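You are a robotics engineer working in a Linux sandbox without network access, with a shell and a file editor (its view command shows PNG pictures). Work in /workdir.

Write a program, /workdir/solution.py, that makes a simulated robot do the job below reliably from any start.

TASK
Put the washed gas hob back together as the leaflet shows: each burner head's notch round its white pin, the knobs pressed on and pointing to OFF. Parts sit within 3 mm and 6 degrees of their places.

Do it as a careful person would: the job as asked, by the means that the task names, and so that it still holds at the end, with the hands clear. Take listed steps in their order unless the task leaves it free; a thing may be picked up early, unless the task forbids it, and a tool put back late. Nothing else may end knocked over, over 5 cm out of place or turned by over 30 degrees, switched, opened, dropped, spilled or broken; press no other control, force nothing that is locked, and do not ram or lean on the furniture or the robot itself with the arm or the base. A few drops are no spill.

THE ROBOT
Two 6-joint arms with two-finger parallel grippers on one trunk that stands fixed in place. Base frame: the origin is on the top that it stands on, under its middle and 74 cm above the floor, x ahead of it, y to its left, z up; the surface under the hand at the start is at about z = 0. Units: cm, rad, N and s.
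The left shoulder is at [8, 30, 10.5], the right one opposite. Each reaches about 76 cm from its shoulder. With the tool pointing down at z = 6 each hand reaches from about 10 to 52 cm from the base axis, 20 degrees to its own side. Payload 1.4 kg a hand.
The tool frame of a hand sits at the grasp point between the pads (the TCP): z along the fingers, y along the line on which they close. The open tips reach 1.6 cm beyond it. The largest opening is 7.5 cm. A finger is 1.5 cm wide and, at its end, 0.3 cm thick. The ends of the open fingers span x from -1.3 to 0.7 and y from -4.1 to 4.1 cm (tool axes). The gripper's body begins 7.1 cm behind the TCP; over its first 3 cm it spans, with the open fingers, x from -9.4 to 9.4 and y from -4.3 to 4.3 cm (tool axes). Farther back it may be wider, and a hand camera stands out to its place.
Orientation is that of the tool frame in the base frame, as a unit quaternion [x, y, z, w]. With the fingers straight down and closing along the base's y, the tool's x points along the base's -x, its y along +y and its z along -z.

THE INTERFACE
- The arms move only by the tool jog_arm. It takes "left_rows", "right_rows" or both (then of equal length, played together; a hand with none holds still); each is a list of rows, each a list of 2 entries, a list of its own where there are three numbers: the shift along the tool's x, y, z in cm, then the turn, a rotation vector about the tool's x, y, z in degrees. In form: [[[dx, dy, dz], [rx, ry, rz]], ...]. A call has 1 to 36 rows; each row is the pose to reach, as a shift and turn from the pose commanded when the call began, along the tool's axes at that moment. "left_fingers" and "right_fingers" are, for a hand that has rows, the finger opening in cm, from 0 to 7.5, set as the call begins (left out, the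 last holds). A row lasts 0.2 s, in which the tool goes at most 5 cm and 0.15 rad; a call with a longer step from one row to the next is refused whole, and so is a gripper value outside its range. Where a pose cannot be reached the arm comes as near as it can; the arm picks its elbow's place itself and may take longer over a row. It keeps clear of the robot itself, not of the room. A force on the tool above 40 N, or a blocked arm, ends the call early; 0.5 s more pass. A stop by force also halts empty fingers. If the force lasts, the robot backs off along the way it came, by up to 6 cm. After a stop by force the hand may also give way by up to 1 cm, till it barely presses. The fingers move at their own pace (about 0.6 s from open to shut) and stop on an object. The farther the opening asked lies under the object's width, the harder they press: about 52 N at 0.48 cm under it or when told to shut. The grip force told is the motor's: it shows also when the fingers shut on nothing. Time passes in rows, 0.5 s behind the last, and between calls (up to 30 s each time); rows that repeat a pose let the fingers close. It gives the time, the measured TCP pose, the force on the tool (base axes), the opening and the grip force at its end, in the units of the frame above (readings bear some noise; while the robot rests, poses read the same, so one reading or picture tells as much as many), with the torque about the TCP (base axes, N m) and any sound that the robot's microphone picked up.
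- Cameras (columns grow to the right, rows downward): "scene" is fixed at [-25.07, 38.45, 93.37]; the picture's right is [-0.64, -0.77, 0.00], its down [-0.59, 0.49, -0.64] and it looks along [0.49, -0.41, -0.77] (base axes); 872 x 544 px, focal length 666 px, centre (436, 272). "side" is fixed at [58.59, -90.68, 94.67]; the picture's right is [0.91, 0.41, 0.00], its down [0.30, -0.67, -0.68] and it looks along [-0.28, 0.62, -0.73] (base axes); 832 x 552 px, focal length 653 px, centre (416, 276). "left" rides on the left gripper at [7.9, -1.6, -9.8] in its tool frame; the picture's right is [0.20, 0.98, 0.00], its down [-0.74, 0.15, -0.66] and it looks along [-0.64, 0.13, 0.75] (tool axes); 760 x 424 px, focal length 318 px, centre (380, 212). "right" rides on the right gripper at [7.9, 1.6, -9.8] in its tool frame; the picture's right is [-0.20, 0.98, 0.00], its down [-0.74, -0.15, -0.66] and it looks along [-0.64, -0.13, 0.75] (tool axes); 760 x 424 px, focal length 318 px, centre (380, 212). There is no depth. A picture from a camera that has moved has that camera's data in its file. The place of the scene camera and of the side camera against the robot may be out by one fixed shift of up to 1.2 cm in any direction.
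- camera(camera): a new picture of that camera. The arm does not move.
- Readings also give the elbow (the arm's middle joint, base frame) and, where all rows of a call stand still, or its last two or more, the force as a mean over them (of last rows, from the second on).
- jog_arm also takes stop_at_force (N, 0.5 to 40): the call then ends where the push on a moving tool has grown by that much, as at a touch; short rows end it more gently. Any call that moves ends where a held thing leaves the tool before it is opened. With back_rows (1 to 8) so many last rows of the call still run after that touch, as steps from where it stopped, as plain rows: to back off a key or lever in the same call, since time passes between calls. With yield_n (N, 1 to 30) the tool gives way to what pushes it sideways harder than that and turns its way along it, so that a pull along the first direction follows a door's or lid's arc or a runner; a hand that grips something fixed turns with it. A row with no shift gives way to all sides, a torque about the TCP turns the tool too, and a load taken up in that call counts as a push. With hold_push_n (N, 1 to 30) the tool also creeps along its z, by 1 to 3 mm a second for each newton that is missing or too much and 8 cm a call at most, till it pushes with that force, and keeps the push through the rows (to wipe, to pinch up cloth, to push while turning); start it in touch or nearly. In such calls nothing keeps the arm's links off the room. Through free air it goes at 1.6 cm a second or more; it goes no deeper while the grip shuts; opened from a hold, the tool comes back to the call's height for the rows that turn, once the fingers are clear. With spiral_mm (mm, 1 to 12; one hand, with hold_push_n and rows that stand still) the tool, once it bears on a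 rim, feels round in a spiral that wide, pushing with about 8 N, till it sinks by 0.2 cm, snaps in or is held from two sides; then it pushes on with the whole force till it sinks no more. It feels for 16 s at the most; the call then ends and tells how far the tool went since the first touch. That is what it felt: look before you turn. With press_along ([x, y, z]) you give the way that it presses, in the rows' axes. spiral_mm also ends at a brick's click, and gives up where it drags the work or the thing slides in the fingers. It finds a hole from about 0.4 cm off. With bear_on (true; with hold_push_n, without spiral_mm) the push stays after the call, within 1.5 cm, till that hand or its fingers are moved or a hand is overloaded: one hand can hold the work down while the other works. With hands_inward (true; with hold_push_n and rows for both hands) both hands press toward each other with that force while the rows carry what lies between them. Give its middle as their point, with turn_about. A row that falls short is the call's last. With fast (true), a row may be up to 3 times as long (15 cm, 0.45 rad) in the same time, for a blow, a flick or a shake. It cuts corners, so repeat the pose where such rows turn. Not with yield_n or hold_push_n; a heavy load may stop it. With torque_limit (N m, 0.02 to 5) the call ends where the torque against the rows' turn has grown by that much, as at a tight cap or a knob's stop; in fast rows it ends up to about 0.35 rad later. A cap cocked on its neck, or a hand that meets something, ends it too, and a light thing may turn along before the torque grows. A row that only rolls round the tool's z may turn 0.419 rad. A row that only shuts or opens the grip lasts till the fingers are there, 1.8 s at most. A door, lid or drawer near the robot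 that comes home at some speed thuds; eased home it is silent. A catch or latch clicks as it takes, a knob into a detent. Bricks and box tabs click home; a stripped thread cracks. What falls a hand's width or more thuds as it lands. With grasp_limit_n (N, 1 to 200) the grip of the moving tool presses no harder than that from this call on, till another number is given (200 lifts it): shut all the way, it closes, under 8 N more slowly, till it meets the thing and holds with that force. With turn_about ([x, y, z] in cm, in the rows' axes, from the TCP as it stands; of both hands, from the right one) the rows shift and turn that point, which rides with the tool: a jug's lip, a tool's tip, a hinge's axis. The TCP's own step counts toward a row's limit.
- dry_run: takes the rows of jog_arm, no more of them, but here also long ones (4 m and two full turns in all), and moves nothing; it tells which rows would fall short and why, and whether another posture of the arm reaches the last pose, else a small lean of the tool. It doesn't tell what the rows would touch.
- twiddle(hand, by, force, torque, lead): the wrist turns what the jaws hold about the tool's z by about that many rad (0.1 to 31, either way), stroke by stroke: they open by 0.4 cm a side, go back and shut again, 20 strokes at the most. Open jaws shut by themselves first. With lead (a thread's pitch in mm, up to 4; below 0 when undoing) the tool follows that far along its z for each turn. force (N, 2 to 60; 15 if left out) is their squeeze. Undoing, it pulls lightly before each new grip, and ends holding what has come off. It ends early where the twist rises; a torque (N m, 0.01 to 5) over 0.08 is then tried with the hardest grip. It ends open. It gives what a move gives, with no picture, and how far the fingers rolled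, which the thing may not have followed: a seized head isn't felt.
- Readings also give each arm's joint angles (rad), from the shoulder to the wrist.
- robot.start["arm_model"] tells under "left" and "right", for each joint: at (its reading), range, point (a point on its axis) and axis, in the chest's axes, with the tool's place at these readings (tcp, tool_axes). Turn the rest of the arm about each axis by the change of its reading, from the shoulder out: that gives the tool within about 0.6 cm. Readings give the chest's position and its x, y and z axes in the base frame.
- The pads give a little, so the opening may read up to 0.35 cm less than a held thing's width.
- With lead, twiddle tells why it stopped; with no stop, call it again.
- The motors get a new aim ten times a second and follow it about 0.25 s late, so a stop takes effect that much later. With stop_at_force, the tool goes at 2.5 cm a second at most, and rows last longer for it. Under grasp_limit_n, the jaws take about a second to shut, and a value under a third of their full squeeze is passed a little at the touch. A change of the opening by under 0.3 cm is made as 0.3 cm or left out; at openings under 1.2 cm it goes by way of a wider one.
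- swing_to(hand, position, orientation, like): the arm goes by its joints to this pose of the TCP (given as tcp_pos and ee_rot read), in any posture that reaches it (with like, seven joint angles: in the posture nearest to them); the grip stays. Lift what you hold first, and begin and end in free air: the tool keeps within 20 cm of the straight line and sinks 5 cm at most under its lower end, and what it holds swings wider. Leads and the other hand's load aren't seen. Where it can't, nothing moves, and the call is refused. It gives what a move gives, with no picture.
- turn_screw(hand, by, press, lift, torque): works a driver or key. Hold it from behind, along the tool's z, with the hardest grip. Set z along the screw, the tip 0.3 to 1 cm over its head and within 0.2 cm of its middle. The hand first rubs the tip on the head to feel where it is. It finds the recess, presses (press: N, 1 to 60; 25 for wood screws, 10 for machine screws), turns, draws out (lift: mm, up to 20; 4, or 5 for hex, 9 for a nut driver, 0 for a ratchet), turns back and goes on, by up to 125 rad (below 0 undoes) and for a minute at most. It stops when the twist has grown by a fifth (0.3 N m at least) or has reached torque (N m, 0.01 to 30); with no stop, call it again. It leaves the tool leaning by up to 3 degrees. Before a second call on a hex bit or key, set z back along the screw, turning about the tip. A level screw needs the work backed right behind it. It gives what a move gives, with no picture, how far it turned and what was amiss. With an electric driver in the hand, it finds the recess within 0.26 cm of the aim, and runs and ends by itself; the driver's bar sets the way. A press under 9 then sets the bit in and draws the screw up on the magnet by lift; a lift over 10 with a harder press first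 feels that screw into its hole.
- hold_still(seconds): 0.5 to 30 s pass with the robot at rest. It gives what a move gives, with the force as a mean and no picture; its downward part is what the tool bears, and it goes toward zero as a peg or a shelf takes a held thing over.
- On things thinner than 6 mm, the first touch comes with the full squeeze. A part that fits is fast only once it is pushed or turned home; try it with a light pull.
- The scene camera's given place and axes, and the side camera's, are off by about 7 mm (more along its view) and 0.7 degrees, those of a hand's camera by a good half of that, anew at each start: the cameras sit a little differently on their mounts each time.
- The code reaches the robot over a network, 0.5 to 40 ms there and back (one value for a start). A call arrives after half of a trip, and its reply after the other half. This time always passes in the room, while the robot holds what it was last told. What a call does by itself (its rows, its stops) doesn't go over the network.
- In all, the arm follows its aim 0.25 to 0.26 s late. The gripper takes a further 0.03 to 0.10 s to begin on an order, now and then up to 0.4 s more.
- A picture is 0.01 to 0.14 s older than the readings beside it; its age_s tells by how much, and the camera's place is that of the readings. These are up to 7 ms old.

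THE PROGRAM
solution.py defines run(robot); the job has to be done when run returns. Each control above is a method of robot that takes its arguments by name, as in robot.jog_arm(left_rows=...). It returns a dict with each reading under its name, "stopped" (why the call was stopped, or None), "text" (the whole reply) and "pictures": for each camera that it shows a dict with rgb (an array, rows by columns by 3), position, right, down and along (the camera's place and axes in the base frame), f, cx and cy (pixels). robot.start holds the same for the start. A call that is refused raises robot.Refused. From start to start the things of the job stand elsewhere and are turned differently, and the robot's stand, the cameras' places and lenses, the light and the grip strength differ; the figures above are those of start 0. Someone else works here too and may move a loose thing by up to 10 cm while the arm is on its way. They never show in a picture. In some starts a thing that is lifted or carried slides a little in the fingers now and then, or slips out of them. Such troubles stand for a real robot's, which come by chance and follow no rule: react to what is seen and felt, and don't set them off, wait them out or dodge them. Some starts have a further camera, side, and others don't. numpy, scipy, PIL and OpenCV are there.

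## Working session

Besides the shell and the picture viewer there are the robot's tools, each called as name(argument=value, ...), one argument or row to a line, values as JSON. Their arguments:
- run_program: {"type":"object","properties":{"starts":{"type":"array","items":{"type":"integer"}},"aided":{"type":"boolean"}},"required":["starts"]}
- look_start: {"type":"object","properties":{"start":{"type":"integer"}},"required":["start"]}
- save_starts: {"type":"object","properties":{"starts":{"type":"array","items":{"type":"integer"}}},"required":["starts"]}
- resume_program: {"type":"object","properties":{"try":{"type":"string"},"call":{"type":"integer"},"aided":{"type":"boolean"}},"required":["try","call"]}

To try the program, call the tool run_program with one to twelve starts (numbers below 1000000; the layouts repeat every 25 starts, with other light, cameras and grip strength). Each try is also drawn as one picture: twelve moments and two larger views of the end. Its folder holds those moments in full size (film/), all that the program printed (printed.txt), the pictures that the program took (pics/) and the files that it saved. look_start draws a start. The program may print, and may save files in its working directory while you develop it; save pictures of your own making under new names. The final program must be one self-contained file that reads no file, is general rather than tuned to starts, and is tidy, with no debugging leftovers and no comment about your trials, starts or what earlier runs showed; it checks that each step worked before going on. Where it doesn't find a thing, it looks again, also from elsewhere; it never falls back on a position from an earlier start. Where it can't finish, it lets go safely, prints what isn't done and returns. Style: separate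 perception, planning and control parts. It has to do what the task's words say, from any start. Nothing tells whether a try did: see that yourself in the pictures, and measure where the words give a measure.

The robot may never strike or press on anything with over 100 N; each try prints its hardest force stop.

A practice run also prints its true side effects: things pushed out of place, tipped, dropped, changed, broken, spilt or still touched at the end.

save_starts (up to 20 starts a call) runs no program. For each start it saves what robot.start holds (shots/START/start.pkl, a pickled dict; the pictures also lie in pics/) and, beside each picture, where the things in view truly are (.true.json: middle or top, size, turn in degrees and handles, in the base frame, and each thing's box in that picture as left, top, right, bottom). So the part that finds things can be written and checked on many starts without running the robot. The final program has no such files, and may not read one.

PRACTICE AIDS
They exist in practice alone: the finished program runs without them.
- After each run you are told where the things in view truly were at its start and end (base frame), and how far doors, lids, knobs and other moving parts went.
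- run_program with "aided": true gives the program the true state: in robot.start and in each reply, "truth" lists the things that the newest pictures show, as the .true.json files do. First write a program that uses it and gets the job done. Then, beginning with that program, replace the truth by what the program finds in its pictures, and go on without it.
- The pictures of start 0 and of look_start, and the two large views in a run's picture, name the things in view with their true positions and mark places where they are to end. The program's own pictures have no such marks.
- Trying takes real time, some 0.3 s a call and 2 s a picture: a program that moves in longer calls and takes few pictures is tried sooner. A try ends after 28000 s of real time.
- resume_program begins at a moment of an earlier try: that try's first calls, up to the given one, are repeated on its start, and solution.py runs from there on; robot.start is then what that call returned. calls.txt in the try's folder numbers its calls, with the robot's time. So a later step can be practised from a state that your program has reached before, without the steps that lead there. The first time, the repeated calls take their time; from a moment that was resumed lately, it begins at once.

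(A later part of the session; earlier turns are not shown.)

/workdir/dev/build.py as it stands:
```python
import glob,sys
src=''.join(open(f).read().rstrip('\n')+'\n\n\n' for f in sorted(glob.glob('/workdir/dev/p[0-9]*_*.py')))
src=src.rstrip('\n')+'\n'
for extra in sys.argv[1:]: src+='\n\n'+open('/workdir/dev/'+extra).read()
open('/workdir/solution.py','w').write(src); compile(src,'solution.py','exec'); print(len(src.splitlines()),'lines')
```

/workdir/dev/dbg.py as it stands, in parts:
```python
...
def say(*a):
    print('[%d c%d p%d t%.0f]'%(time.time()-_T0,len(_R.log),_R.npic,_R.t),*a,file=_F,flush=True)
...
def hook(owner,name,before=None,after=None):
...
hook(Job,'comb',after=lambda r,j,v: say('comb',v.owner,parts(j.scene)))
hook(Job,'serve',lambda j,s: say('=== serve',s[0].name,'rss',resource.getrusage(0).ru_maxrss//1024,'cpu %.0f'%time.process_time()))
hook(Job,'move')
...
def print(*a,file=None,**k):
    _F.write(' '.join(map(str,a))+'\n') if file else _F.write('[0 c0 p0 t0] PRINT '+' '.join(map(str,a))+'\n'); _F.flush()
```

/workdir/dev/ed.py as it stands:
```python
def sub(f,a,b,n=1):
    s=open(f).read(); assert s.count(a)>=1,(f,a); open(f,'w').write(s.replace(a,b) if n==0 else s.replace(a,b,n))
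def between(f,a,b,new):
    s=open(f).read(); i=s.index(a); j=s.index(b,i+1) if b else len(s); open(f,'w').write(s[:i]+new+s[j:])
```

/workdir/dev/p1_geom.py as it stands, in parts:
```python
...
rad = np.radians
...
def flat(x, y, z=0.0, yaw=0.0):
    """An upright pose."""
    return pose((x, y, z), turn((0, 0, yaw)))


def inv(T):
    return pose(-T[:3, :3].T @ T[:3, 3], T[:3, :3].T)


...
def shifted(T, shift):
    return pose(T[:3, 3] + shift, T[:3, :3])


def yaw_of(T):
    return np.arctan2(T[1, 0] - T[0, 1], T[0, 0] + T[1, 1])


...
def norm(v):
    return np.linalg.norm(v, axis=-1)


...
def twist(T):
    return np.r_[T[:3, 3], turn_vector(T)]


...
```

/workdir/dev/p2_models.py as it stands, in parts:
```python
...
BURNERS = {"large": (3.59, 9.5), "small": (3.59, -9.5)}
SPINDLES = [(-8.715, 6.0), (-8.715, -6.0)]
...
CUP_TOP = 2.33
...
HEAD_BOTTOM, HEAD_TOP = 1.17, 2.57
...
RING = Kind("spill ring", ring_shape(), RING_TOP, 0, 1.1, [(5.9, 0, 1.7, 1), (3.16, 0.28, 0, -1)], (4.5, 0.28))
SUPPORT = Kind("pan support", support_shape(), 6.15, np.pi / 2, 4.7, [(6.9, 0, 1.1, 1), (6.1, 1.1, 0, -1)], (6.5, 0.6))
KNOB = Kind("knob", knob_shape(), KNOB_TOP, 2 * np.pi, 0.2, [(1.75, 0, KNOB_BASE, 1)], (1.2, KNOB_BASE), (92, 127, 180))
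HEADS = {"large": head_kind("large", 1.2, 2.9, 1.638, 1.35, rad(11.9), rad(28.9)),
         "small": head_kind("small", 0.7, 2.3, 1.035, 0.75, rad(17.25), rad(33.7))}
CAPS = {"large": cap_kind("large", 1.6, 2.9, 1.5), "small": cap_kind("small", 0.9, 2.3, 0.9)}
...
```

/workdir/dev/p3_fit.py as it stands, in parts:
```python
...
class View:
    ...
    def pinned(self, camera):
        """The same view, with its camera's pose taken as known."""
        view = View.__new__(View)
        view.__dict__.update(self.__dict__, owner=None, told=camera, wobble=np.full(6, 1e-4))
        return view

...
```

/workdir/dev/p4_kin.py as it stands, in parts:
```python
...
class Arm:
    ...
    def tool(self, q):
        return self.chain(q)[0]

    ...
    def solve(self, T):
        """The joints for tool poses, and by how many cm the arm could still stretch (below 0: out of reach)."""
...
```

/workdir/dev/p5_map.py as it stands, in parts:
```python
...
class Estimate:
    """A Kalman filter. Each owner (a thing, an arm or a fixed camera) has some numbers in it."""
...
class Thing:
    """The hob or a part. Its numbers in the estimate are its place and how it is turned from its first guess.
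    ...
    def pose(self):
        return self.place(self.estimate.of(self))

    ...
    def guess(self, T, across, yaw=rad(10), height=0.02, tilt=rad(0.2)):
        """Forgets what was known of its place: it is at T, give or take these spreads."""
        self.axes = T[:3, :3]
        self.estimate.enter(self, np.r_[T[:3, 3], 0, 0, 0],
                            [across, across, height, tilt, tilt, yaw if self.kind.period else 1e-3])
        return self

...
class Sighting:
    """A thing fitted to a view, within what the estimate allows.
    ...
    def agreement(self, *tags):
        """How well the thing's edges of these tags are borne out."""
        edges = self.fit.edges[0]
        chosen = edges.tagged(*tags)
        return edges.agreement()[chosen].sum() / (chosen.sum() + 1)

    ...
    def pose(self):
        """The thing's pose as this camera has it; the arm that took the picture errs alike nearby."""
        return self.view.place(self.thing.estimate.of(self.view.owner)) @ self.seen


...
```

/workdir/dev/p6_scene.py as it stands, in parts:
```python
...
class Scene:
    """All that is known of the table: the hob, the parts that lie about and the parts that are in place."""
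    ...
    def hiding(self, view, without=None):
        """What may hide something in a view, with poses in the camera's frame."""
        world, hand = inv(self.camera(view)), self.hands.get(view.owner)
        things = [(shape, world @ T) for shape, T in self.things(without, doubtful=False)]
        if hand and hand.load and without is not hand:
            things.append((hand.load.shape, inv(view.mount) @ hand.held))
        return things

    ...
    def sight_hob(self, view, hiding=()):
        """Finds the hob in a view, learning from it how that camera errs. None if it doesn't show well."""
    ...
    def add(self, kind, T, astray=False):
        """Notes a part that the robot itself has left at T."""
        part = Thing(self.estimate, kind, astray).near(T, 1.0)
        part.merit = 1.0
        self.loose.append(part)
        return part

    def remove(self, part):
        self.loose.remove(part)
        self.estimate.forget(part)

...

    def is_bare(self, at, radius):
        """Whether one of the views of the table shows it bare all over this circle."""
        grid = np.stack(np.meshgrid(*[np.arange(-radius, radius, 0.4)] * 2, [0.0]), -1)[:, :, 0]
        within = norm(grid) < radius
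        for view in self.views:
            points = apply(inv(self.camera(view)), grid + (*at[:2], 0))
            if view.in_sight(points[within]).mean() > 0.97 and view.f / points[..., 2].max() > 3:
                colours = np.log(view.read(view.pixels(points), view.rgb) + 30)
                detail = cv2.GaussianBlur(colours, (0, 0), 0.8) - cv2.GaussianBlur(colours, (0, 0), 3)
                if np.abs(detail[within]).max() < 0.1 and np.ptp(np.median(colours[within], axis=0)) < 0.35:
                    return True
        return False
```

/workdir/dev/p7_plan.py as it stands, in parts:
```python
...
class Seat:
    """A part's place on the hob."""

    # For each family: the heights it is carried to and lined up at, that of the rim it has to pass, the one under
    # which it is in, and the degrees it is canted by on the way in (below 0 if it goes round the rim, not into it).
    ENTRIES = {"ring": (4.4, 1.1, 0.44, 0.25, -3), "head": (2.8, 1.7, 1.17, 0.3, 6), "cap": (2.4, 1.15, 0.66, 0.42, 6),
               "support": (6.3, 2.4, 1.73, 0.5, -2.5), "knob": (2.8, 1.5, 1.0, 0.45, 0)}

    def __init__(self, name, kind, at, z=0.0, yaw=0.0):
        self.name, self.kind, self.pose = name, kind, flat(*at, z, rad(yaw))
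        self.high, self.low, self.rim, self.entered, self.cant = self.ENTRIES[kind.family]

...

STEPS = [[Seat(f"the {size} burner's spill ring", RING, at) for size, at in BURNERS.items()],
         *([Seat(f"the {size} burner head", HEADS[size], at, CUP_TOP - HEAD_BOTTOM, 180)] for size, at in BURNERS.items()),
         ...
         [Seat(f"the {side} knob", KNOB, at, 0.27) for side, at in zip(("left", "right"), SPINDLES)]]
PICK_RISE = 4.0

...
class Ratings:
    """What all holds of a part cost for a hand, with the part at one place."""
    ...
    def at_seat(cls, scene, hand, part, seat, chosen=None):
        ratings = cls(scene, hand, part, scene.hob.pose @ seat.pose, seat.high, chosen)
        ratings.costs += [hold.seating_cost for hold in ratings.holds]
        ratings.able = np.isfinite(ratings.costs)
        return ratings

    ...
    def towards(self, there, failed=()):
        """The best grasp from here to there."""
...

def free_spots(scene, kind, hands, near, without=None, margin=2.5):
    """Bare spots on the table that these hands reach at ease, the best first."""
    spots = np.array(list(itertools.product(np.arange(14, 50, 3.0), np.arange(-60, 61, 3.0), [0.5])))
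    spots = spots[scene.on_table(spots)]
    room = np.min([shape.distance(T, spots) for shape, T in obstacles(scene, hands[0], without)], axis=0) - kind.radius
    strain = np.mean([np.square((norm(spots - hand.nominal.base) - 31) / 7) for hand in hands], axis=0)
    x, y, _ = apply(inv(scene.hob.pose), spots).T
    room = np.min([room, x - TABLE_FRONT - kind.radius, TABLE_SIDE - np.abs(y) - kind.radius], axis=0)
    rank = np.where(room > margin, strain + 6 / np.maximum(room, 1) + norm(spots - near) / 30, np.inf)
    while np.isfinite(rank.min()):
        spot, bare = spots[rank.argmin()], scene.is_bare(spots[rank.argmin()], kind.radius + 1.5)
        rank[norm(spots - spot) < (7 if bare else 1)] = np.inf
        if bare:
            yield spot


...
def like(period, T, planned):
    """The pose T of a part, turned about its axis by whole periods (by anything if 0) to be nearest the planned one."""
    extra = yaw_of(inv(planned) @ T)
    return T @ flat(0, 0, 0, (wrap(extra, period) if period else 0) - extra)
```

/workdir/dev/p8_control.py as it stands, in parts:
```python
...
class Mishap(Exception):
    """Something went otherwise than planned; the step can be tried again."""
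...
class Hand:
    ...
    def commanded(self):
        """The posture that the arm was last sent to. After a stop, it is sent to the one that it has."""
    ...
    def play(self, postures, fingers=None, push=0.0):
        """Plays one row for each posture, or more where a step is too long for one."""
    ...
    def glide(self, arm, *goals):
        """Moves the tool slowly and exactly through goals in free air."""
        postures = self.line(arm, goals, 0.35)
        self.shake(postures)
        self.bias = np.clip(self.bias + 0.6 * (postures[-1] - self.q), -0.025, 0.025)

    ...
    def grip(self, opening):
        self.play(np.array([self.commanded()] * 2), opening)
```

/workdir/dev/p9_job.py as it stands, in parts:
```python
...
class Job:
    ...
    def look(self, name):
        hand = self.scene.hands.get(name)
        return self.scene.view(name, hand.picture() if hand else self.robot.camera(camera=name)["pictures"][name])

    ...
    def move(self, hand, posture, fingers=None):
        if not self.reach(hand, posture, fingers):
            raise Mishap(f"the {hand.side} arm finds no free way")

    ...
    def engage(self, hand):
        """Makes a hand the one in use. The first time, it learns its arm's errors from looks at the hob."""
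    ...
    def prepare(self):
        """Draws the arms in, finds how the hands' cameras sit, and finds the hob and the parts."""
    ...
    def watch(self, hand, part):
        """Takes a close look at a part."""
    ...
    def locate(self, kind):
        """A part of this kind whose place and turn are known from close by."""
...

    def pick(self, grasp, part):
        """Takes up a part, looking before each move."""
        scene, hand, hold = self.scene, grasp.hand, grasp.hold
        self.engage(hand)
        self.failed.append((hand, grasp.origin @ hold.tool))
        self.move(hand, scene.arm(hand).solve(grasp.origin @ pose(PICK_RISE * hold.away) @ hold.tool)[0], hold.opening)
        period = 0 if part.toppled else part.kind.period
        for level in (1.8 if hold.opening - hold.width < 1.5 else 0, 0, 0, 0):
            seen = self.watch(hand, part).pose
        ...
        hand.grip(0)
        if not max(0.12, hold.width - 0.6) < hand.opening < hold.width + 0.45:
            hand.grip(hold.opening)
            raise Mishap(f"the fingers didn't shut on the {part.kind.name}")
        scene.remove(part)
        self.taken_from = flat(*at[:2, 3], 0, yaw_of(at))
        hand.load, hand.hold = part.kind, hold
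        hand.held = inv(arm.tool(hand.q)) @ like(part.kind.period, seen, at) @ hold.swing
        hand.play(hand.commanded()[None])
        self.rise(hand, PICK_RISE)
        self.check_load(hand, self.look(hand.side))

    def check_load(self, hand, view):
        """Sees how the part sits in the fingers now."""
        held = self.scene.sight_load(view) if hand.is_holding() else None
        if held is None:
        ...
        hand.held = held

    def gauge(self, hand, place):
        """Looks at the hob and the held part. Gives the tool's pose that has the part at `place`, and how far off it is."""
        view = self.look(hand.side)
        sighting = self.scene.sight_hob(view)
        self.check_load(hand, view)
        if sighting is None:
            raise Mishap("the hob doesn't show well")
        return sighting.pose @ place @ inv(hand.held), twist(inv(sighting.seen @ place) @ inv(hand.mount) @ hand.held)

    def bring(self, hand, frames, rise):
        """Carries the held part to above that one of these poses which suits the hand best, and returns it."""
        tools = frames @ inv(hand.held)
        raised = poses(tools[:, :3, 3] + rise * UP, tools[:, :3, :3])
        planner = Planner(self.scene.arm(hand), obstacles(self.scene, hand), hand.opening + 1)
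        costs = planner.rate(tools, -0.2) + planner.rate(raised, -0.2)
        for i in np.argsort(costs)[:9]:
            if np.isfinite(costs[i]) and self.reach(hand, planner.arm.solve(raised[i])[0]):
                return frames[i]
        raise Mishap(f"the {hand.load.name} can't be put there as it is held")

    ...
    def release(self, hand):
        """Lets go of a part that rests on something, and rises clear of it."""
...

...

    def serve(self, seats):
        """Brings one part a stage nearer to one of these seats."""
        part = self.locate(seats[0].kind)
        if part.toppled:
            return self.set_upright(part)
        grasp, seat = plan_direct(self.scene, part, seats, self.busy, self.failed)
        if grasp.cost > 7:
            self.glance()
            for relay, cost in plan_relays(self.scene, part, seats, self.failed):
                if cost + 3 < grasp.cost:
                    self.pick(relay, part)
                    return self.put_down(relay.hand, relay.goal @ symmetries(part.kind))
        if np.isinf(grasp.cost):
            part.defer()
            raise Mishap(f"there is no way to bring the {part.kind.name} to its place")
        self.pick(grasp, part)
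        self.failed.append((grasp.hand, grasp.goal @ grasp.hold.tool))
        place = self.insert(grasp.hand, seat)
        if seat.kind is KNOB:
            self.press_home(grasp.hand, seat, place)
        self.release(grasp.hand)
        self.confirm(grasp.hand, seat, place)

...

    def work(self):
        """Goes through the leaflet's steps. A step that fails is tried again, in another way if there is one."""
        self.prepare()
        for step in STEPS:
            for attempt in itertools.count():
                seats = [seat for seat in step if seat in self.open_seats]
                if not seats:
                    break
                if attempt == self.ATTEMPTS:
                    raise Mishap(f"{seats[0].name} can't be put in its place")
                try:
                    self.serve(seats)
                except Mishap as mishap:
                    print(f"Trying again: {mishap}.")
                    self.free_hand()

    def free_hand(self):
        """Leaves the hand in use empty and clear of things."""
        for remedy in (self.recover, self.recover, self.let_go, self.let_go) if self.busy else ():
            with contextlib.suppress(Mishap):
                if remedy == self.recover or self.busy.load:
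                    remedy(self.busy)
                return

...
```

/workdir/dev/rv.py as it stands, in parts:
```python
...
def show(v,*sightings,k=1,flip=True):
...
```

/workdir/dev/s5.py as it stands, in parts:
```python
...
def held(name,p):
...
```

```bash
cd /workdir/dev; cat > /tmp/e.py <<'E'
from ed import *
sub('p6_scene.py','''    def is_bare(self''','''    def sight_turn(self, view, kind, place):
        """By how much a head under its cap is turned from its place on the hob; None if its slots don't show."""
        hob = self.sight_hob(view)
        if hob is None:
            return None
        world = inv(hob.seen @ place)
        around = [(shape, world @ T) for shape, T in self.hiding(view) if shape is not kind.shape]
        head = Thing(Estimate(), kind).guess(np.eye(4), 0.1, rad(3), 0.05, rad(1))
        best = max((Sighting(view.pinned(world), head, around=around, start=flat(0, 0, 0, rad(yaw))) for yaw in (0, -5, 5)),
                   key=lambda each: each.agreement("slot") - abs(yaw_of(each.pose)))
        return yaw_of(best.pose) if best.agreement("slot") > 0.5 else None

    def is_bare(self''')
between('p7_plan.py','STEPS = [[','PICK_RISE =','''HEAD_SEATS = {size: Seat(f"the {size} burner head", HEADS[size], at, CUP_TOP - HEAD_BOTTOM, 180) for size, at in BURNERS.items()}
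STEPS = [[Seat(f"the {size} burner's spill ring", RING, at) for size, at in BURNERS.items()],
         *([seat] for seat in HEAD_SEATS.values()),
         *([Seat(f"the {size} burner cap", CAPS[size], at, 3.07, under=HEAD_SEATS[size])] for size, at in BURNERS.items()),
         [Seat(f"the {size} burner's pan support", SUPPORT, at, yaw=45) for size, at in BURNERS.items()],
         [Seat(f"the {side} knob", KNOB, at, 0.27) for side, at in zip(("left", "right"), SPINDLES)]]
''')
sub('p7_plan.py','''    """A part's place on the hob."""''','''    """A part's place on the hob. `under` is the seat of a part that it may drag round as it goes on."""''')
sub('p7_plan.py','''z=0.0, yaw=0.0):
        self.name, self.kind, self.pose = name, kind, flat(*at, z, rad(yaw))''','''z=0.0, yaw=0.0, under=None):
        self.name, self.kind, self.pose, self.under = name, kind, flat(*at, z, rad(yaw)), under''')
sub('p7_plan.py','''def free_spots(''','''def plan_twist(scene, seat, busy, failed):
    """The best grasp of a part that is to stay in its seat."""
    ratings = [Ratings.at_seat(scene, hand, Thing(Estimate(), seat.kind), seat) for hand in scene.hands.values()]
    return min((each.towards(each, failed) for each in ratings), key=lambda grasp: grasp.cost + (grasp.hand is not busy))


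def free_spots(''')
between('p9_job.py','    def pick(self','        hand.play(hand.commanded()[None])','''    def hover(self, grasp):
        """Brings the open fingers to above a part. Till the part is in its place, this hold counts as tried in vain."""
        hand, hold = grasp.hand, grasp.hold
        self.engage(hand)
        self.failed.append((hand, grasp.origin @ hold.tool))
        self.move(hand, self.scene.arm(hand).solve(grasp.origin @ pose(PICK_RISE * hold.away) @ hold.tool)[0], hold.opening)

    def grab(self, grasp, name, period, find):
        """Lowers the fingers round a part and shuts them. Before each move, `find` looks for its pose; the last is returned."""
        hand, hold = grasp.hand, grasp.hold
        for level in (1.8 if hold.opening - hold.width < 1.5 else 0, 0, 0, 0):
            seen = find()
            at = like(period, seen, grasp.origin)
            moved = twist(inv(grasp.origin) @ at)
            if norm(moved[:3]) > 2 or norm(moved[3:]) > rad(15):
                raise Mishap(f"{name} has moved")
            arm, goal, away = self.scene.arm(hand), at @ hold.tool, at[:3, :3] @ hold.away
            off = (arm.tool(hand.q) - goal)[:3, 3]
            if norm(off) < 0.2:
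                break
            with contextlib.suppress(Shortfall):
                hand.glide(arm, *(shifted(goal, height * away) for height in (max(off @ away, level), level)))
        if norm((arm.tool(hand.q) - goal)[:3, 3]) > 0.65:
            raise Mishap(f"the fingers don't get round {name}")
        hand.hold = hold
        hand.grip(0)
        if not max(0.12, hold.width - 0.6) < hand.opening < hold.width + 0.45:
            hand.grip(hold.opening)
            raise Mishap(f"the fingers didn't shut on {name}")
        return seen

    def pick(self, grasp, part):
        """Takes up a part and sees that it is held."""
        hand, kind = grasp.hand, part.kind
        self.hover(grasp)
        seen = self.grab(grasp, f"the {kind.name}", 0 if part.toppled else kind.period, lambda: self.watch(hand, part).pose)
        at = like(kind.period, seen, grasp.origin)
        self.scene.remove(part)
        self.taken_from = flat(*at[:2, 3], 0, yaw_of(at))
        hand.load, hand.held = kind, inv(self.scene.arm(hand).tool(hand.q)) @ at @ grasp.hold.swing
''')
between('p9_job.py','    def gauge(self','    def bring(self','''    def sight_hob(self, view):
        sighting = self.scene.sight_hob(view)
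        if sighting is None:
            raise Mishap("the hob doesn't show well")
        return sighting

    def gauge(self, hand, place):
        """Looks at the hob and the held part. Gives the tool's pose that has the part at `place`, and how far off it is."""
        view = self.look(hand.side)
        hob = self.sight_hob(view)
        self.check_load(hand, view)
        return hob.pose @ place @ inv(hand.held), twist(inv(hob.seen @ place) @ inv(hand.mount) @ hand.held)

''')
sub('p9_job.py','''    def serve(self, seats):
        """Brings one part a stage nearer to one of these seats."""
        part = self.locate(seats[0].kind)
''','''    def true_up(self, seat):
        """True if a head under its cap is seen to point the right way. If it doesn't, both are turned back together."""
        scene = self.scene
        yaw = scene.sight_turn(self.look(self.busy.side), seat.kind, seat.pose)
        if yaw is not None and abs(yaw) < rad(3.2):
            return True
        grasp = plan_twist(scene, seat, self.busy, self.failed)
        if np.isinf(grasp.cost):
            raise Mishap(f"{seat.name} is out of reach")
        self.hover(grasp)
        if yaw is not None:
            hand = grasp.hand
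            at = self.grab(grasp, seat.name, 0, lambda: self.sight_hob(self.look(hand.side)).pose @ seat.pose)
            arm = scene.arm(hand)
            try:
                hand.glide(arm, at @ flat(0, 0, 0, -yaw) @ inv(at) @ arm.tool(hand.q))
            finally:
                self.release(hand)
        return False

    def serve(self, step):
        """True if the seats of a step are all filled. If they aren't, one part is brought a stage nearer to one."""
        seats = [seat for seat in step if seat in self.open_seats]
        if seats:
            self.fetch(self.locate(seats[0].kind), seats)
        return not seats

    def fetch(self, part, seats):
        """Seats a part, or else sets it upright or takes it to where it can be held better."""
''')
between('p9_job.py','    def work(self','    def free_hand','''    def persist(self, attempts, action, subject):
        """Repeats an action till it says that it is through; False if it never does. Mishaps make it try other ways."""
        for _ in range(attempts):
            try:
                if action(subject):
                    return True
            except Mishap as mishap:
                print(f"Trying again: {mishap}.")
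                self.free_hand()
        return False

    def work(self):
        """Goes through the leaflet's steps in their order."""
        self.prepare()
        for step in STEPS:
            if not self.persist(self.ATTEMPTS, self.serve, step):
                raise Mishap(f"a {step[0].kind.name} can't be put in its place")
            if step[0].under and not self.persist(7, self.true_up, step[0].under):
                print(f"Not done: {step[0].under.name} isn't seen to point the right way.")

''')
sub('dbg.py',"hook(Job,'serve',lambda j,s: say('=== serve',s[0].name,","hook(Scene,'sight_turn',after=lambda r,*a: say('  head turn',r and '%.1f'%np.degrees(r),[(t['name'][0],t['yaw']) for t in _R.truth or [] if 'burner head' in t['name']])); hook(Job,'true_up'); hook(Job,'fetch')\nhook(Job,'serve',lambda j,s: any(e in j.open_seats for e in s) and say('=== serve',s[0].name,")
E
./py /tmp/e.py; cat > skew.py <<'E'
# dev only: makes the first measure of each head's turn wrong, so that the head is turned away and then back
_st=Scene.sight_turn; _done=set()
def _skewed(s,view,kind,place):
    r=_st(s,view,kind,place)
    if r is not None and kind not in _done: _done.add(kind); r+=rad(6 if 'large' in kind.name else -6)
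    return r
Scene.sight_turn=_skewed
E
python3 build.py dbg.py skew.py; grep -n "like(" p9_job.py
```

```text
2638 lines
205:            at = like(period, seen, grasp.origin)
229:        at = like(kind.period, seen, grasp.origin)
```

run_program(
  starts=[41,42,26,27,28,29,31,34],
  aided=true,
)

```text
start 41: the program ran to its end; ended at 1388 s after 747 calls; force stops 0; side effects: none; picture: runs/024_start41/film.png
truly, at the start (base frame, cm): spill ring middle [17.3, 9.5, 0.9], turned -90.0 degrees; large burner head middle [17.6, 37.9, 1.3], turned 168.0 degrees; large burner cap middle [27.7, -28.4, 0.8], turned -38.0 degrees; pan support middle [-8.5, 21.0, 3.1], turned 148.0 degrees; spill ring middle [51.4, -28.9, 0.9], turned 28.0 degrees; small burner head middle [61.5, -47.0, 1.3], turned 101.0 degrees; small burner cap middle [2.1, -9.6, 0.8], turned 115.0 degrees; pan support middle [78.3, -30.7, 3.1], turned -15.0 degrees; hob knob middle [14.2, -15.5, 1.5], turned -95.0 degrees; hob knob middle [35.0, -35.3, 1.5], turned -122.0 degrees; hob leaflet middle [54.1, 8.4, 13.3], turned -47.0 degrees; bearing ring middle [70.4, -58.3, 0.5], turned -45.0 degrees
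truly, at the end (base frame, cm): spill ring middle [30.7, 0.3, 5.9], turned -106.0 degrees; large burner head middle [30.8, 0.4, 7.5], turned -48.0 degrees; large burner cap middle [30.8, 0.4, 8.9], turned -30.0 degrees; pan support middle [44.4, -13.0, 8.1], turned -45.0 degrees; spill ring middle [44.2, -13.0, 5.9], turned 7.0 degrees; small burner head middle [44.2, -13.0, 7.5], turned -45.0 degrees; small burner cap middle [44.1, -13.0, 8.9], turned 32.0 degrees; pan support middle [30.8, 0.3, 8.1], turned 45.0 degrees; hob knob middle [33.0, -19.3, 6.7], turned -46.0 degrees; hob knob middle [24.5, -10.8, 6.7], turned -45.0 degrees; new spray plate middle [-14.8, 42.4, 0.8], turned -45.0 degrees; limescaled spray plate middle [-22.6, 34.6, 0.8], turned -45.0 degrees; spray head leaflet middle [-13.5, 65.0, 13.3], turned -45.0 degrees

start 42: the program ran to its end; ended at 924 s after 508 calls; force stops 0; side effects: none; picture: runs/024_start42/film.png
truly, at the start (base frame, cm): spill ring middle [38.6, 67.2, 0.9], turned -144.0 degrees; large burner head middle [18.4, 64.0, 1.3], turned -70.0 degrees; large burner cap middle [30.1, -4.9, 0.8], turned 135.0 degrees; pan support middle [41.2, 90.0, 3.1], turned 63.0 degrees; spill ring middle [28.0, 12.4, 0.9], turned -51.0 degrees; small burner head middle [9.6, 5.8, 1.3], turned 14.0 degrees; small burner cap middle [23.2, 82.8, 0.8], turned -82.0 degrees; pan support middle [57.1, 2.4, 3.1], turned 68.0 degrees; hob knob middle [23.4, 35.0, 1.5], turned 2.0 degrees; hob knob middle [18.9, 42.4, 1.5], turned -14.0 degrees; end plug middle [44.1, -27.8, 1.0], turned -115.0 degrees; thumb nut middle [36.5, -25.0, 0.9], turned -90.0 degrees; end plug middle [44.1, -20.7, 1.0], turned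 -65.0 degrees; bearing ring middle [28.5, -28.5, 0.5], turned -90.0 degrees; bearing ring middle [28.5, -21.0, 0.5], turned -90.0 degrees; hob leaflet middle [63.3, 45.4, 13.3], turned -88.0 degrees
truly, at the end (base frame, cm): spill ring middle [42.0, 29.5, 5.9], turned 143.0 degrees; large burner head middle [42.0, 48.5, 7.5], turned -90.0 degrees; large burner cap middle [42.1, 48.5, 8.9], turned -128.0 degrees; pan support middle [42.0, 48.5, 8.1], turned 90.0 degrees; spill ring middle [41.9, 48.5, 5.9], turned -17.0 degrees; small burner head middle [42.0, 29.4, 7.5], turned -90.0 degrees; small burner cap middle [42.0, 29.4, 8.9], turned -161.0 degrees; pan support middle [42.0, 29.5, 8.1], turned 90.0 degrees; hob knob middle [29.7, 33.0, 6.7], turned -89.0 degrees; hob knob middle [29.7, 45.0, 6.7], turned -91.0 degrees; bearing ring middle [28.5, -28.5, 0.5], turned -90.0 degrees; wash arm middle [27.0, -55.0, 1.2], turned -90.0 degrees; bearing ring middle [28.5, -21.0, 0.5], turned -90.0 degrees; thumb nut middle [36.5, -25.0, 0.9], turned -90.0 degrees; end plug middle [44.1, -27.8, 1.0], turned -115.0 degrees; end plug middle [44.1, -20.7, 1.0], turned -65.0 degrees

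start 26: the program ran to its end; ended at 977 s after 516 calls; force stops 0; side effects: none; picture: runs/024_start26/film.png
truly, at the start (base frame, cm): spill ring middle [41.2, 8.0, 0.9], turned -107.0 degrees; large burner head middle [8.7, -15.9, 1.3], turned 83.0 degrees; large burner cap middle [10.7, -55.3, 0.8], turned 161.0 degrees; pan support middle [41.8, 28.3, 3.1], turned -71.0 degrees; spill ring middle [56.6, -51.1, 0.9], turned 100.0 degrees; small burner head middle [17.8, -39.1, 1.3], turned 136.0 degrees; small burner cap middle [26.8, 18.0, 0.8], turned -150.0 degrees; pan support middle [38.0, -68.3, 3.1], turned 13.0 degrees; hob knob middle [17.6, -17.3, 1.5], turned 34.0 degrees; hob knob middle [22.5, -28.2, 1.5], turned 120.0 degrees; new spray plate middle [39.5, 50.5, 0.8], turned -90.0 degrees; limescaled spray plate middle [28.5, 50.5, 0.8], turned -90.0 degrees; bearing ring middle [28.5, -81.0, 0.5], turned -90.0 degrees; bearing ring middle [28.5, -88.5, 0.5], turned -90.0 degrees; thumb nut middle [36.5, -85.0, 0.9], turned -90.0 degrees; spray head leaflet middle [56.4, 65.5, 13.3], turned -90.0 degrees
truly, at the end (base frame, cm): spill ring middle [41.9, -11.5, 5.9], turned -90.0 degrees; large burner head middle [41.9, -11.5, 7.5], turned -90.0 degrees; large burner cap middle [41.9, -11.5, 8.9], turned -79.0 degrees; pan support middle [41.9, -11.4, 8.1], turned -90.0 degrees; spill ring middle [41.9, -30.5, 5.9], turned 129.0 degrees; small burner head middle [42.0, -30.5, 7.5], turned -89.0 degrees; small burner cap middle [42.1, -30.6, 8.9], turned 131.0 degrees; pan support middle [42.0, -30.6, 8.1], turned 0.0 degrees; hob knob middle [29.7, -27.0, 6.7], turned -90.0 degrees; hob knob middle [29.7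, -15.0, 6.7], turned -90.0 degrees; clamping knob middle [18.5, 51.5, 0.9], turned -90.0 degrees; limescaled spray plate middle [28.5, 50.5, 0.8], turned -90.0 degrees; new spray plate middle [39.5, 50.5, 0.8], turned -90.0 degrees

start 27: the program ran to its end; ended at 1030 s after 553 calls; force stops 0; side effects: none; picture: runs/024_start27/film.png
truly, at the start (base frame, cm): spill ring middle [35.1, 7.8, 0.9], turned -64.0 degrees; large burner head middle [15.9, 1.7, 1.3], turned 170.0 degrees; large burner cap middle [6.8, -48.1, 0.8], turned 83.0 degrees; pan support middle [56.1, 25.0, 3.1], turned -157.0 degrees; spill ring middle [26.8, -47.5, 0.9], turned -31.0 degrees; small burner head middle [36.1, -64.6, 1.3], turned -4.0 degrees; small burner cap middle [20.2, 19.2, 0.8], turned 76.0 degrees; pan support middle [50.7, -64.6, 3.1], turned -101.0 degrees; hob knob middle [23.7, -16.3, 1.5], turned 72.0 degrees; hob knob middle [17.3, -31.0, 1.5], turned -12.0 degrees; new spray plate middle [39.5, 50.5, 0.8], turned -90.0 degrees; limescaled spray plate middle [28.5, 50.5, 0.8], turned -90.0 degrees; bearing ring middle [28.5, -81.0, 0.5], turned -90.0 degrees; clamping knob middle [18.5, 51.5, 0.9], turned -90.0 degrees; bearing ring middle [28.5, -88.5, 0.5], turned -90.0 degrees; thumb nut middle [36.5, -85.0, 0.9], turned -90.0 degrees
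truly, at the end (base frame, cm): spill ring middle [41.9, -30.5, 5.9], turned -127.0 degrees; large burner head middle [42.1, -11.5, 7.5], turned -91.0 degrees; large burner cap middle [42.2, -11.5, 8.9], turned 171.0 degrees; pan support middle [41.9, -30.4, 8.1], turned 0.0 degrees; spill ring middle [42.0, -11.6, 5.9], turned 0.0 degrees; small burner head middle [42.1, -30.5, 7.5], turned -89.0 degrees; small burner cap middle [42.1, -30.5, 8.9], turned 11.0 degrees; pan support middle [42.2, -11.5, 8.1], turned -1.0 degrees; hob knob middle [29.7, -27.0, 6.7], turned -90.0 degrees; hob knob middle [29.7, -15.0, 6.7], turned -90.0 degrees; clamping knob middle [18.5, 51.5, 0.9], turned -90.0 degrees; limescaled spray plate middle [28.5, 50.5, 0.8], turned -90.0 degrees; new spray plate middle [39.5, 50.5, 0.8], turned -90.0 degrees

start 28: the program ran to its end; ended at 973 s after 497 calls; force stops 0; side effects: none; picture: runs/024_start28/film.png
truly, at the start (base frame, cm): spill ring middle [51.7, 9.1, 0.9], turned -101.0 degrees; large burner head middle [43.6, 25.1, 1.3], turned -151.0 degrees; large burner cap middle [22.8, -67.1, 0.8], turned 10.0 degrees; pan support middle [28.1, 26.6, 3.1], turned 139.0 degrees; spill ring middle [31.5, -49.4, 0.9], turned -130.0 degrees; small burner head middle [17.3, -30.4, 1.3], turned -39.0 degrees; small burner cap middle [31.2, 1.9, 0.8], turned 103.0 degrees; pan support middle [50.3, -68.1, 3.1], turned -4.0 degrees; hob knob middle [21.0, -6.1, 1.5], turned -75.0 degrees; hob knob middle [7.3, -43.4, 1.5], turned -10.0 degrees; new spray plate middle [39.5, 50.5, 0.8], turned -90.0 degrees; hob leaflet middle [63.5, -25.2, 13.3], turned -89.0 degrees; limescaled spray plate middle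 [28.5, 50.5, 0.8], turned -90.0 degrees; clamping knob middle [18.5, 51.5, 0.9], turned -90.0 degrees; spray head leaflet middle [56.4, 65.5, 13.3], turned -90.0 degrees
truly, at the end (base frame, cm): spill ring middle [41.9, -11.6, 5.9], turned -134.0 degrees; large burner head middle [42.0, -11.6, 7.5], turned -91.0 degrees; large burner cap middle [42.0, -11.6, 8.9], turned 107.0 degrees; pan support middle [42.0, -30.6, 8.1], turned 90.0 degrees; spill ring middle [41.9, -30.6, 5.9], turned -111.0 degrees; small burner head middle [42.0, -30.6, 7.5], turned -89.0 degrees; small burner cap middle [42.0, -30.6, 8.9], turned 35.0 degrees; pan support middle [41.9, -11.6, 8.1], turned 90.0 degrees; hob knob middle [29.7, -27.0, 6.7], turned -90.0 degrees; hob knob middle [29.7, -15.0, 6.7], turned -90.0 degrees; clamping knob middle [18.5, 51.5, 0.9], turned -90.0 degrees; limescaled spray plate middle [28.5, 50.5, 0.8], turned -90.0 degrees; new spray plate middle [39.5, 50.5, 0.8], turned -90.0 degrees

start 29: the program ran to its end; ended at 884 s after 476 calls; force stops 0; side effects: none; picture: runs/024_start29/film.png
truly, at the start (base frame, cm): spill ring middle [35.5, 67.3, 0.9], turned 8.0 degrees; large burner head middle [17.6, 64.6, 1.3], turned -39.0 degrees; large burner cap middle [21.0, 6.0, 0.8], turned 146.0 degrees; pan support middle [31.3, 85.7, 3.1], turned 86.0 degrees; spill ring middle [38.6, 7.3, 0.9], turned 116.0 degrees; small burner head middle [15.5, -4.7, 1.3], turned -154.0 degrees; small burner cap middle [0.6, 70.8, 0.8], turned 80.0 degrees; pan support middle [46.3, -12.1, 3.1], turned -138.0 degrees; hob knob middle [15.4, 74.3, 1.5], turned -22.0 degrees; hob knob middle [15.1, 25.2, 1.5], turned -36.0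 degrees; end plug middle [39.1, -32.8, 1.0], turned -115.0 degrees; end plug middle [39.1, -25.7, 1.0], turned -65.0 degrees; thumb nut middle [31.5, -30.0, 0.9], turned -90.0 degrees; hob leaflet middle [58.1, 39.0, 13.3], turned -91.0 degrees; bearing ring middle [23.5, -26.0, 0.5], turned -90.0 degrees; bearing ring middle [23.5, -33.5, 0.5], turned -90.0 degrees
truly, at the end (base frame, cm): spill ring middle [36.9, 24.6, 5.9], turned -15.0 degrees; large burner head middle [37.0, 43.5, 7.5], turned -91.0 degrees; large burner cap middle [37.1, 43.5, 8.9], turned -125.0 degrees; pan support middle [36.9, 24.4, 8.1], turned 0.0 degrees; spill ring middle [37.1, 43.5, 5.9], turned -177.0 degrees; small burner head middle [37.0, 24.5, 7.5], turned -89.0 degrees; small burner cap middle [37.0, 24.4, 8.9], turned -29.0 degrees; pan support middle [37.0, 43.6, 8.1], turned -90.0 degrees; hob knob middle [24.7, 28.0, 6.7], turned -90.0 degrees; hob knob middle [24.7, 40.0, 6.7], turned -90.0 degrees; bearing ring middle [23.5, -33.5, 0.5], turned -90.0 degrees; bearing ring middle [23.5, -26.0, 0.5], turned -90.0 degrees; thumb nut middle [31.5, -30.0, 0.9], turned -90.0 degrees; wash arm middle [22.0, -60.0, 1.2], turned -90.0 degrees; end plug middle [39.1, -32.8, 1.0], turned -115.0 degrees; end plug middle [39.1, -25.7, 1.0], turned -65.0 degrees

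start 31: the program ran to its end; ended at 782 s after 420 calls; force stops 0; side effects: none; picture: runs/024_start31/film.png
truly, at the start (base frame, cm): spill ring middle [35.0, 4.7, 0.9], turned 164.0 degrees; large burner head middle [21.6, -19.9, 1.3], turned 85.0 degrees; large burner cap middle [20.9, -61.1, 0.8], turned -86.0 degrees; pan support middle [30.4, 26.4, 3.1], turned 56.0 degrees; spill ring middle [38.1, -47.2, 0.9], turned 179.0 degrees; small burner head middle [21.2, -47.2, 1.3], turned -53.0 degrees; small burner cap middle [18.9, 9.2, 0.8], turned 116.0 degrees; pan support middle [45.2, -65.4, 3.1], turned 18.0 degrees; hob knob middle [11.1, -10.1, 1.5], turned 5.0 degrees; hob knob middle [13.6, -54.9, 1.5], turned -155.0 degrees; new spray plate middle [39.5, 50.5, 0.8], turned -90.0 degrees; limescaled spray plate middle [28.5, 50.5, 0.8], turned -90.0 degrees; clamping knob middle [18.5, 51.5, 0.9], turned -90.0 degrees; bearing ring middle [28.5, -81.0, 0.5], turned -90.0 degrees; bearing ring middle [28.5, -88.5, 0.5], turned -90.0 degrees; thumb nut middle [36.5, -85.0, 0.9], turned -90.0 degrees
truly, at the end (base frame, cm): spill ring middle [42.1, -30.4, 5.9], turned 99.0 degrees; large burner head middle [42.0, -11.6, 7.5], turned -90.0 degrees; large burner cap middle [42.0, -11.5, 8.9], turned 4.0 degrees; pan support middle [41.9, -11.6, 8.1], turned 0.0 degrees; spill ring middle [41.9, -11.5, 5.9], turned -156.0 degrees; small burner head middle [42.1, -30.5, 7.5], turned -89.0 degrees; small burner cap middle [42.1, -30.5, 8.9], turned 48.0 degrees; pan support middle [42.0, -30.6, 8.1], turned 1.0 degrees; hob knob middle [29.7, -15.0, 6.7], turned -90.0 degrees; hob knob middle [29.7, -27.0, 6.7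], turned -90.0 degrees; clamping knob middle [18.5, 51.5, 0.9], turned -90.0 degrees; limescaled spray plate middle [28.5, 50.5, 0.8], turned -90.0 degrees; new spray plate middle [39.5, 50.5, 0.8], turned -90.0 degrees; spray guard middle [18.5, 79.0, 1.3], turned -90.0 degrees

start 34: the program ran to its end; ended at 991 s after 504 calls; force stops 0; side effects: none; picture: runs/024_start34/film.png
truly, at the start (base frame, cm): spill ring middle [16.6, 9.8, 0.9], turned 163.0 degrees; large burner head middle [6.5, -14.7, 1.3], turned -36.0 degrees; large burner cap middle [24.1, -30.4, 0.8], turned -48.0 degrees; pan support middle [-13.1, 13.6, 3.1], turned -164.0 degrees; spill ring middle [53.4, -27.3, 0.9], turned 60.0 degrees; small burner head middle [54.2, -53.6, 1.3], turned -34.0 degrees; small burner cap middle [22.8, 26.7, 0.8], turned 121.0 degrees; pan support middle [69.7, -35.6, 3.1], turned 42.0 degrees; hob knob middle [10.8, -7.6, 1.5], turned -44.0 degrees; hob knob middle [33.2, -31.7, 1.5], turned 138.0 degrees; hob leaflet middle [54.1, 5.0, 13.3], turned -47.0 degrees; bearing ring middle [70.4, -58.3, 0.5], turned -45.0 degrees
truly, at the end (base frame, cm): spill ring middle [44.2, -13.0, 5.9], turned 121.0 degrees; large burner head middle [30.8, 0.4, 7.5], turned -45.0 degrees; large burner cap middle [30.8, 0.4, 8.9], turned 36.0 degrees; pan support middle [30.6, 0.3, 8.1], turned -134.0 degrees; spill ring middle [30.7, 0.3, 5.9], turned 115.0 degrees; small burner head middle [44.2, -13.1, 7.5], turned -44.0 degrees; small burner cap middle [44.2, -13.1, 8.9], turned 140.0 degrees; pan support middle [44.3, -13.1, 8.1], turned 46.0 degrees; hob knob middle [33.0, -19.3, 6.7], turned -45.0 degrees; hob knob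 middle [24.5, -10.8, 6.7], turned -45.0 degrees; new spray plate middle [-14.8, 42.4, 0.8], turned -45.0 degrees; spray head leaflet middle [-13.5, 65.0, 13.3], turned -45.0 degrees; limescaled spray plate middle [-22.6, 34.6, 0.8], turned -45.0 degrees
```

```bash
cd /workdir/dev; ./sm 024 | cut -c1-170 | awk '!/^ /{n=0} {n++} n<=7'; for d in ../runs/024_*; do echo $(basename $d) $(grep -h "head turn" $d/trace.txt | sed 's/.*head turn//' | cut -c1-40 | tr -d "'" | tr '\n' ';'); done
```

```text
start26 t 977 ok 10  r35.+ r25.+ r5v. r20.+ r15.+ r20.+ r30.+ l30.+!!! r25.+ r10.+ r25v. r10.+
      [c372 p104 t688] MISHAP in watch the pan support isn't where it was
      [c378 p106 t696] MISHAP in watch the pan support isn't where it was
      [c384 p108 t705] MISHAP in watch the pan support isn't where it was
start27 t 1030 ok 10  r20.+ r15! r15.+ r5.+ r25.+ r15! r15!v. r30.+ r25..+ r30..+ l25v. r25..+ r5.+ r5! r20! r10v. r10.+
      [c71 p23 t104] MISHAP in watch the spill ring isn't where it was
      [c173 p52 t290] MISHAP in play the right arm was stopped (stopped in row 13 (right hand): the held thing left the tool; the comman
      [c192 p58 t315] MISHAP in insert the right arm can't reach there
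      [c495 p143 t922] MISHAP in move the right arm finds no free way
      [c498 p145 t922] MISHAP in move the right arm finds no free way
start28 t 972 ok 10  l30.+ r10.+ l35.+ r15v. r15.+ r20.+ r15.+ r30...+ r35..+ r15.+ r10v. r10.+
start29 t 884 ok 10  l15.+ l10.+ l10.+ l10.+ l10.+ l15.+ l35..+!! l35...+ l5v. l10.+ l15.+
      [c326 p94 t574] MISHAP in watch the pan support isn't where it was
      [c330 p95 t581] MISHAP in watch the pan support isn't where it was
start31 t 782 ok 10  r15.+ r15.+ r10.+ r10.+ r20.+ r15.+ r30..+ l35.+ r10.+ r5.+
start34 t 991 ok 10  r20.+ r15.+ r10.+ r30.+ r15.+ l40.+ l25!v. l25! r25! l30! l25.+ r40..+ r10.+ r15.+
      [c295 p83 t547] MISHAP in insert the pan support can't be put there as it is held
      [c322 p90 t605] MISHAP in play the left arm was stopped (stopped in row 5 (left hand): the held thing left the tool; the commanded
      [c334 p93 t623] MISHAP in move the right arm finds no free way
      [c338 p94 t637] MISHAP in watch the pan support isn't where it was
start41 t 1388 ok 10  r20! r25.+ r15.+ l10.+ r40v. r20.+ r20.+ r15.+ r60v! r25...+ l10v!v. l10v!v. l0v!v. l10v!v. l25v. r55v!v!v! r35!v!v! r25...+ r10.+ r10.+
      [c43 p14 t56] MISHAP in play the right arm was stopped (stopped in row 1 (right hand): the held thing left the tool; the commanded
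      [c344 p99 t610] MISHAP in play the right arm was stopped (stopped in row 18 (right hand): the held thing left the tool; the comman
      [c428 p127 t780] MISHAP in put_down the pan support can't be put there as it is held
      [c455 p136 t830] MISHAP in put_down the pan support can't be put there as it is held
      [c485 p146 t879] MISHAP in put_down the pan support can't be put there as it is held
      [c515 p156 t925] MISHAP in put_down the pan support can't be put there as it is held
start42 t 924 ok 10  l20.+ l15.+ l20.+ l15.+ l20.+ l30.+ l60v. l25..+ r40v. l25..+ l5.+! l10.+
      [c467 p135 t836] MISHAP in locate what looked like a knob is out of reach
024_start26 0.1 [(l, -90.0), (s, -90.0)]; -6.5 [(l, -97.0), (s, -90.0)]; 0.7 [(l, -90.0), (s, -90.0)]; 0.2 [(l, -90.0), (s, -90.0)]; 5.1 [(l, -90.0), (s, -84.0)]; 0.6 [(l, -90.0), (s, -89.0)];
024_start27 1.5 [(l, -89.0), (s, -90.0)]; -5.8 [(l, -96.0), (s, -90.0)]; -0.5 [(l, -91.0), (s, -90.0)]; -0.5 [(l, -91.0), (s, -90.0)]; 5.5 [(l, -91.0), (s, -84.0)]; 1.2 [(l, -91.0), (s, -89.0)];
024_start28 2.1 [(l, -88.0), (s, -90.0)]; -5.6 [(l, -96.0), (s, -90.0)]; -0.3 [(l, -91.0), (s, -90.0)]; -0.7 [(l, -91.0), (s, -91.0)]; 5.0 [(l, -91.0), (s, -84.0)]; 0.4 [(l, -91.0), (s, -89.0)];
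024_start29 0.4 [(l, -90.0), (s, -90.0)]; -5.0 [(l, -96.0), (s, -90.0)]; -0.9 [(l, -91.0), (s, -90.0)]; 0.3 [(l, -91.0), (s, -90.0)]; 5.9 [(l, -91.0), (s, -84.0)]; 0.7 [(l, -91.0), (s, -89.0)];
024_start31 1.3 [(l, -89.0), (s, -90.0)]; -5.6 [(l, -96.0), (s, -90.0)]; -0.3 [(l, -90.0), (s, -90.0)]; -0.9 [(l, -90.0), (s, -91.0)]; 5.9 [(l, -90.0), (s, -83.0)]; 1.1 [(l, -90.0), (s, -89.0)];
024_start34 -0.7 [(l, -46.0), (s, -44.0)]; -4.9 [(l, -50.0), (s, -44.0)]; 0.6 [(l, -45.0), (s, -44.0)]; -1.9 [(l, -45.0), (s, -47.0)]; 5.0 [(l, -45.0), (s, -39.0)]; 0.4 [(l, -45.0), (s, -44.0)];
024_start41 0.8 [(l, -45.0), (s, -45.0)]; -2.9 [(l, -48.0), (s, -45.0)]; -2.1 [(l, -48.0), (s, -47.0)]; 5.4 [(l, -48.0), (s, -39.0)]; 0.2 [(l, -48.0), (s, -45.0)];
024_start42 0.1 [(l, -90.0), (s, -90.0)]; -5.4 [(l, -96.0), (s, -90.0)]; 0.1 [(l, -90.0), (s, -90.0)]; -1.7 [(l, -90.0), (s, -91.0)]; None [(l, -90.0), (s, -83.0)]; None [(l, -90.0), (s, -83.0)]; 6.7 [(l, -90.0), (s, -83.0)]; -0.4 [(l, -90.0), (s, -90.0)];
```

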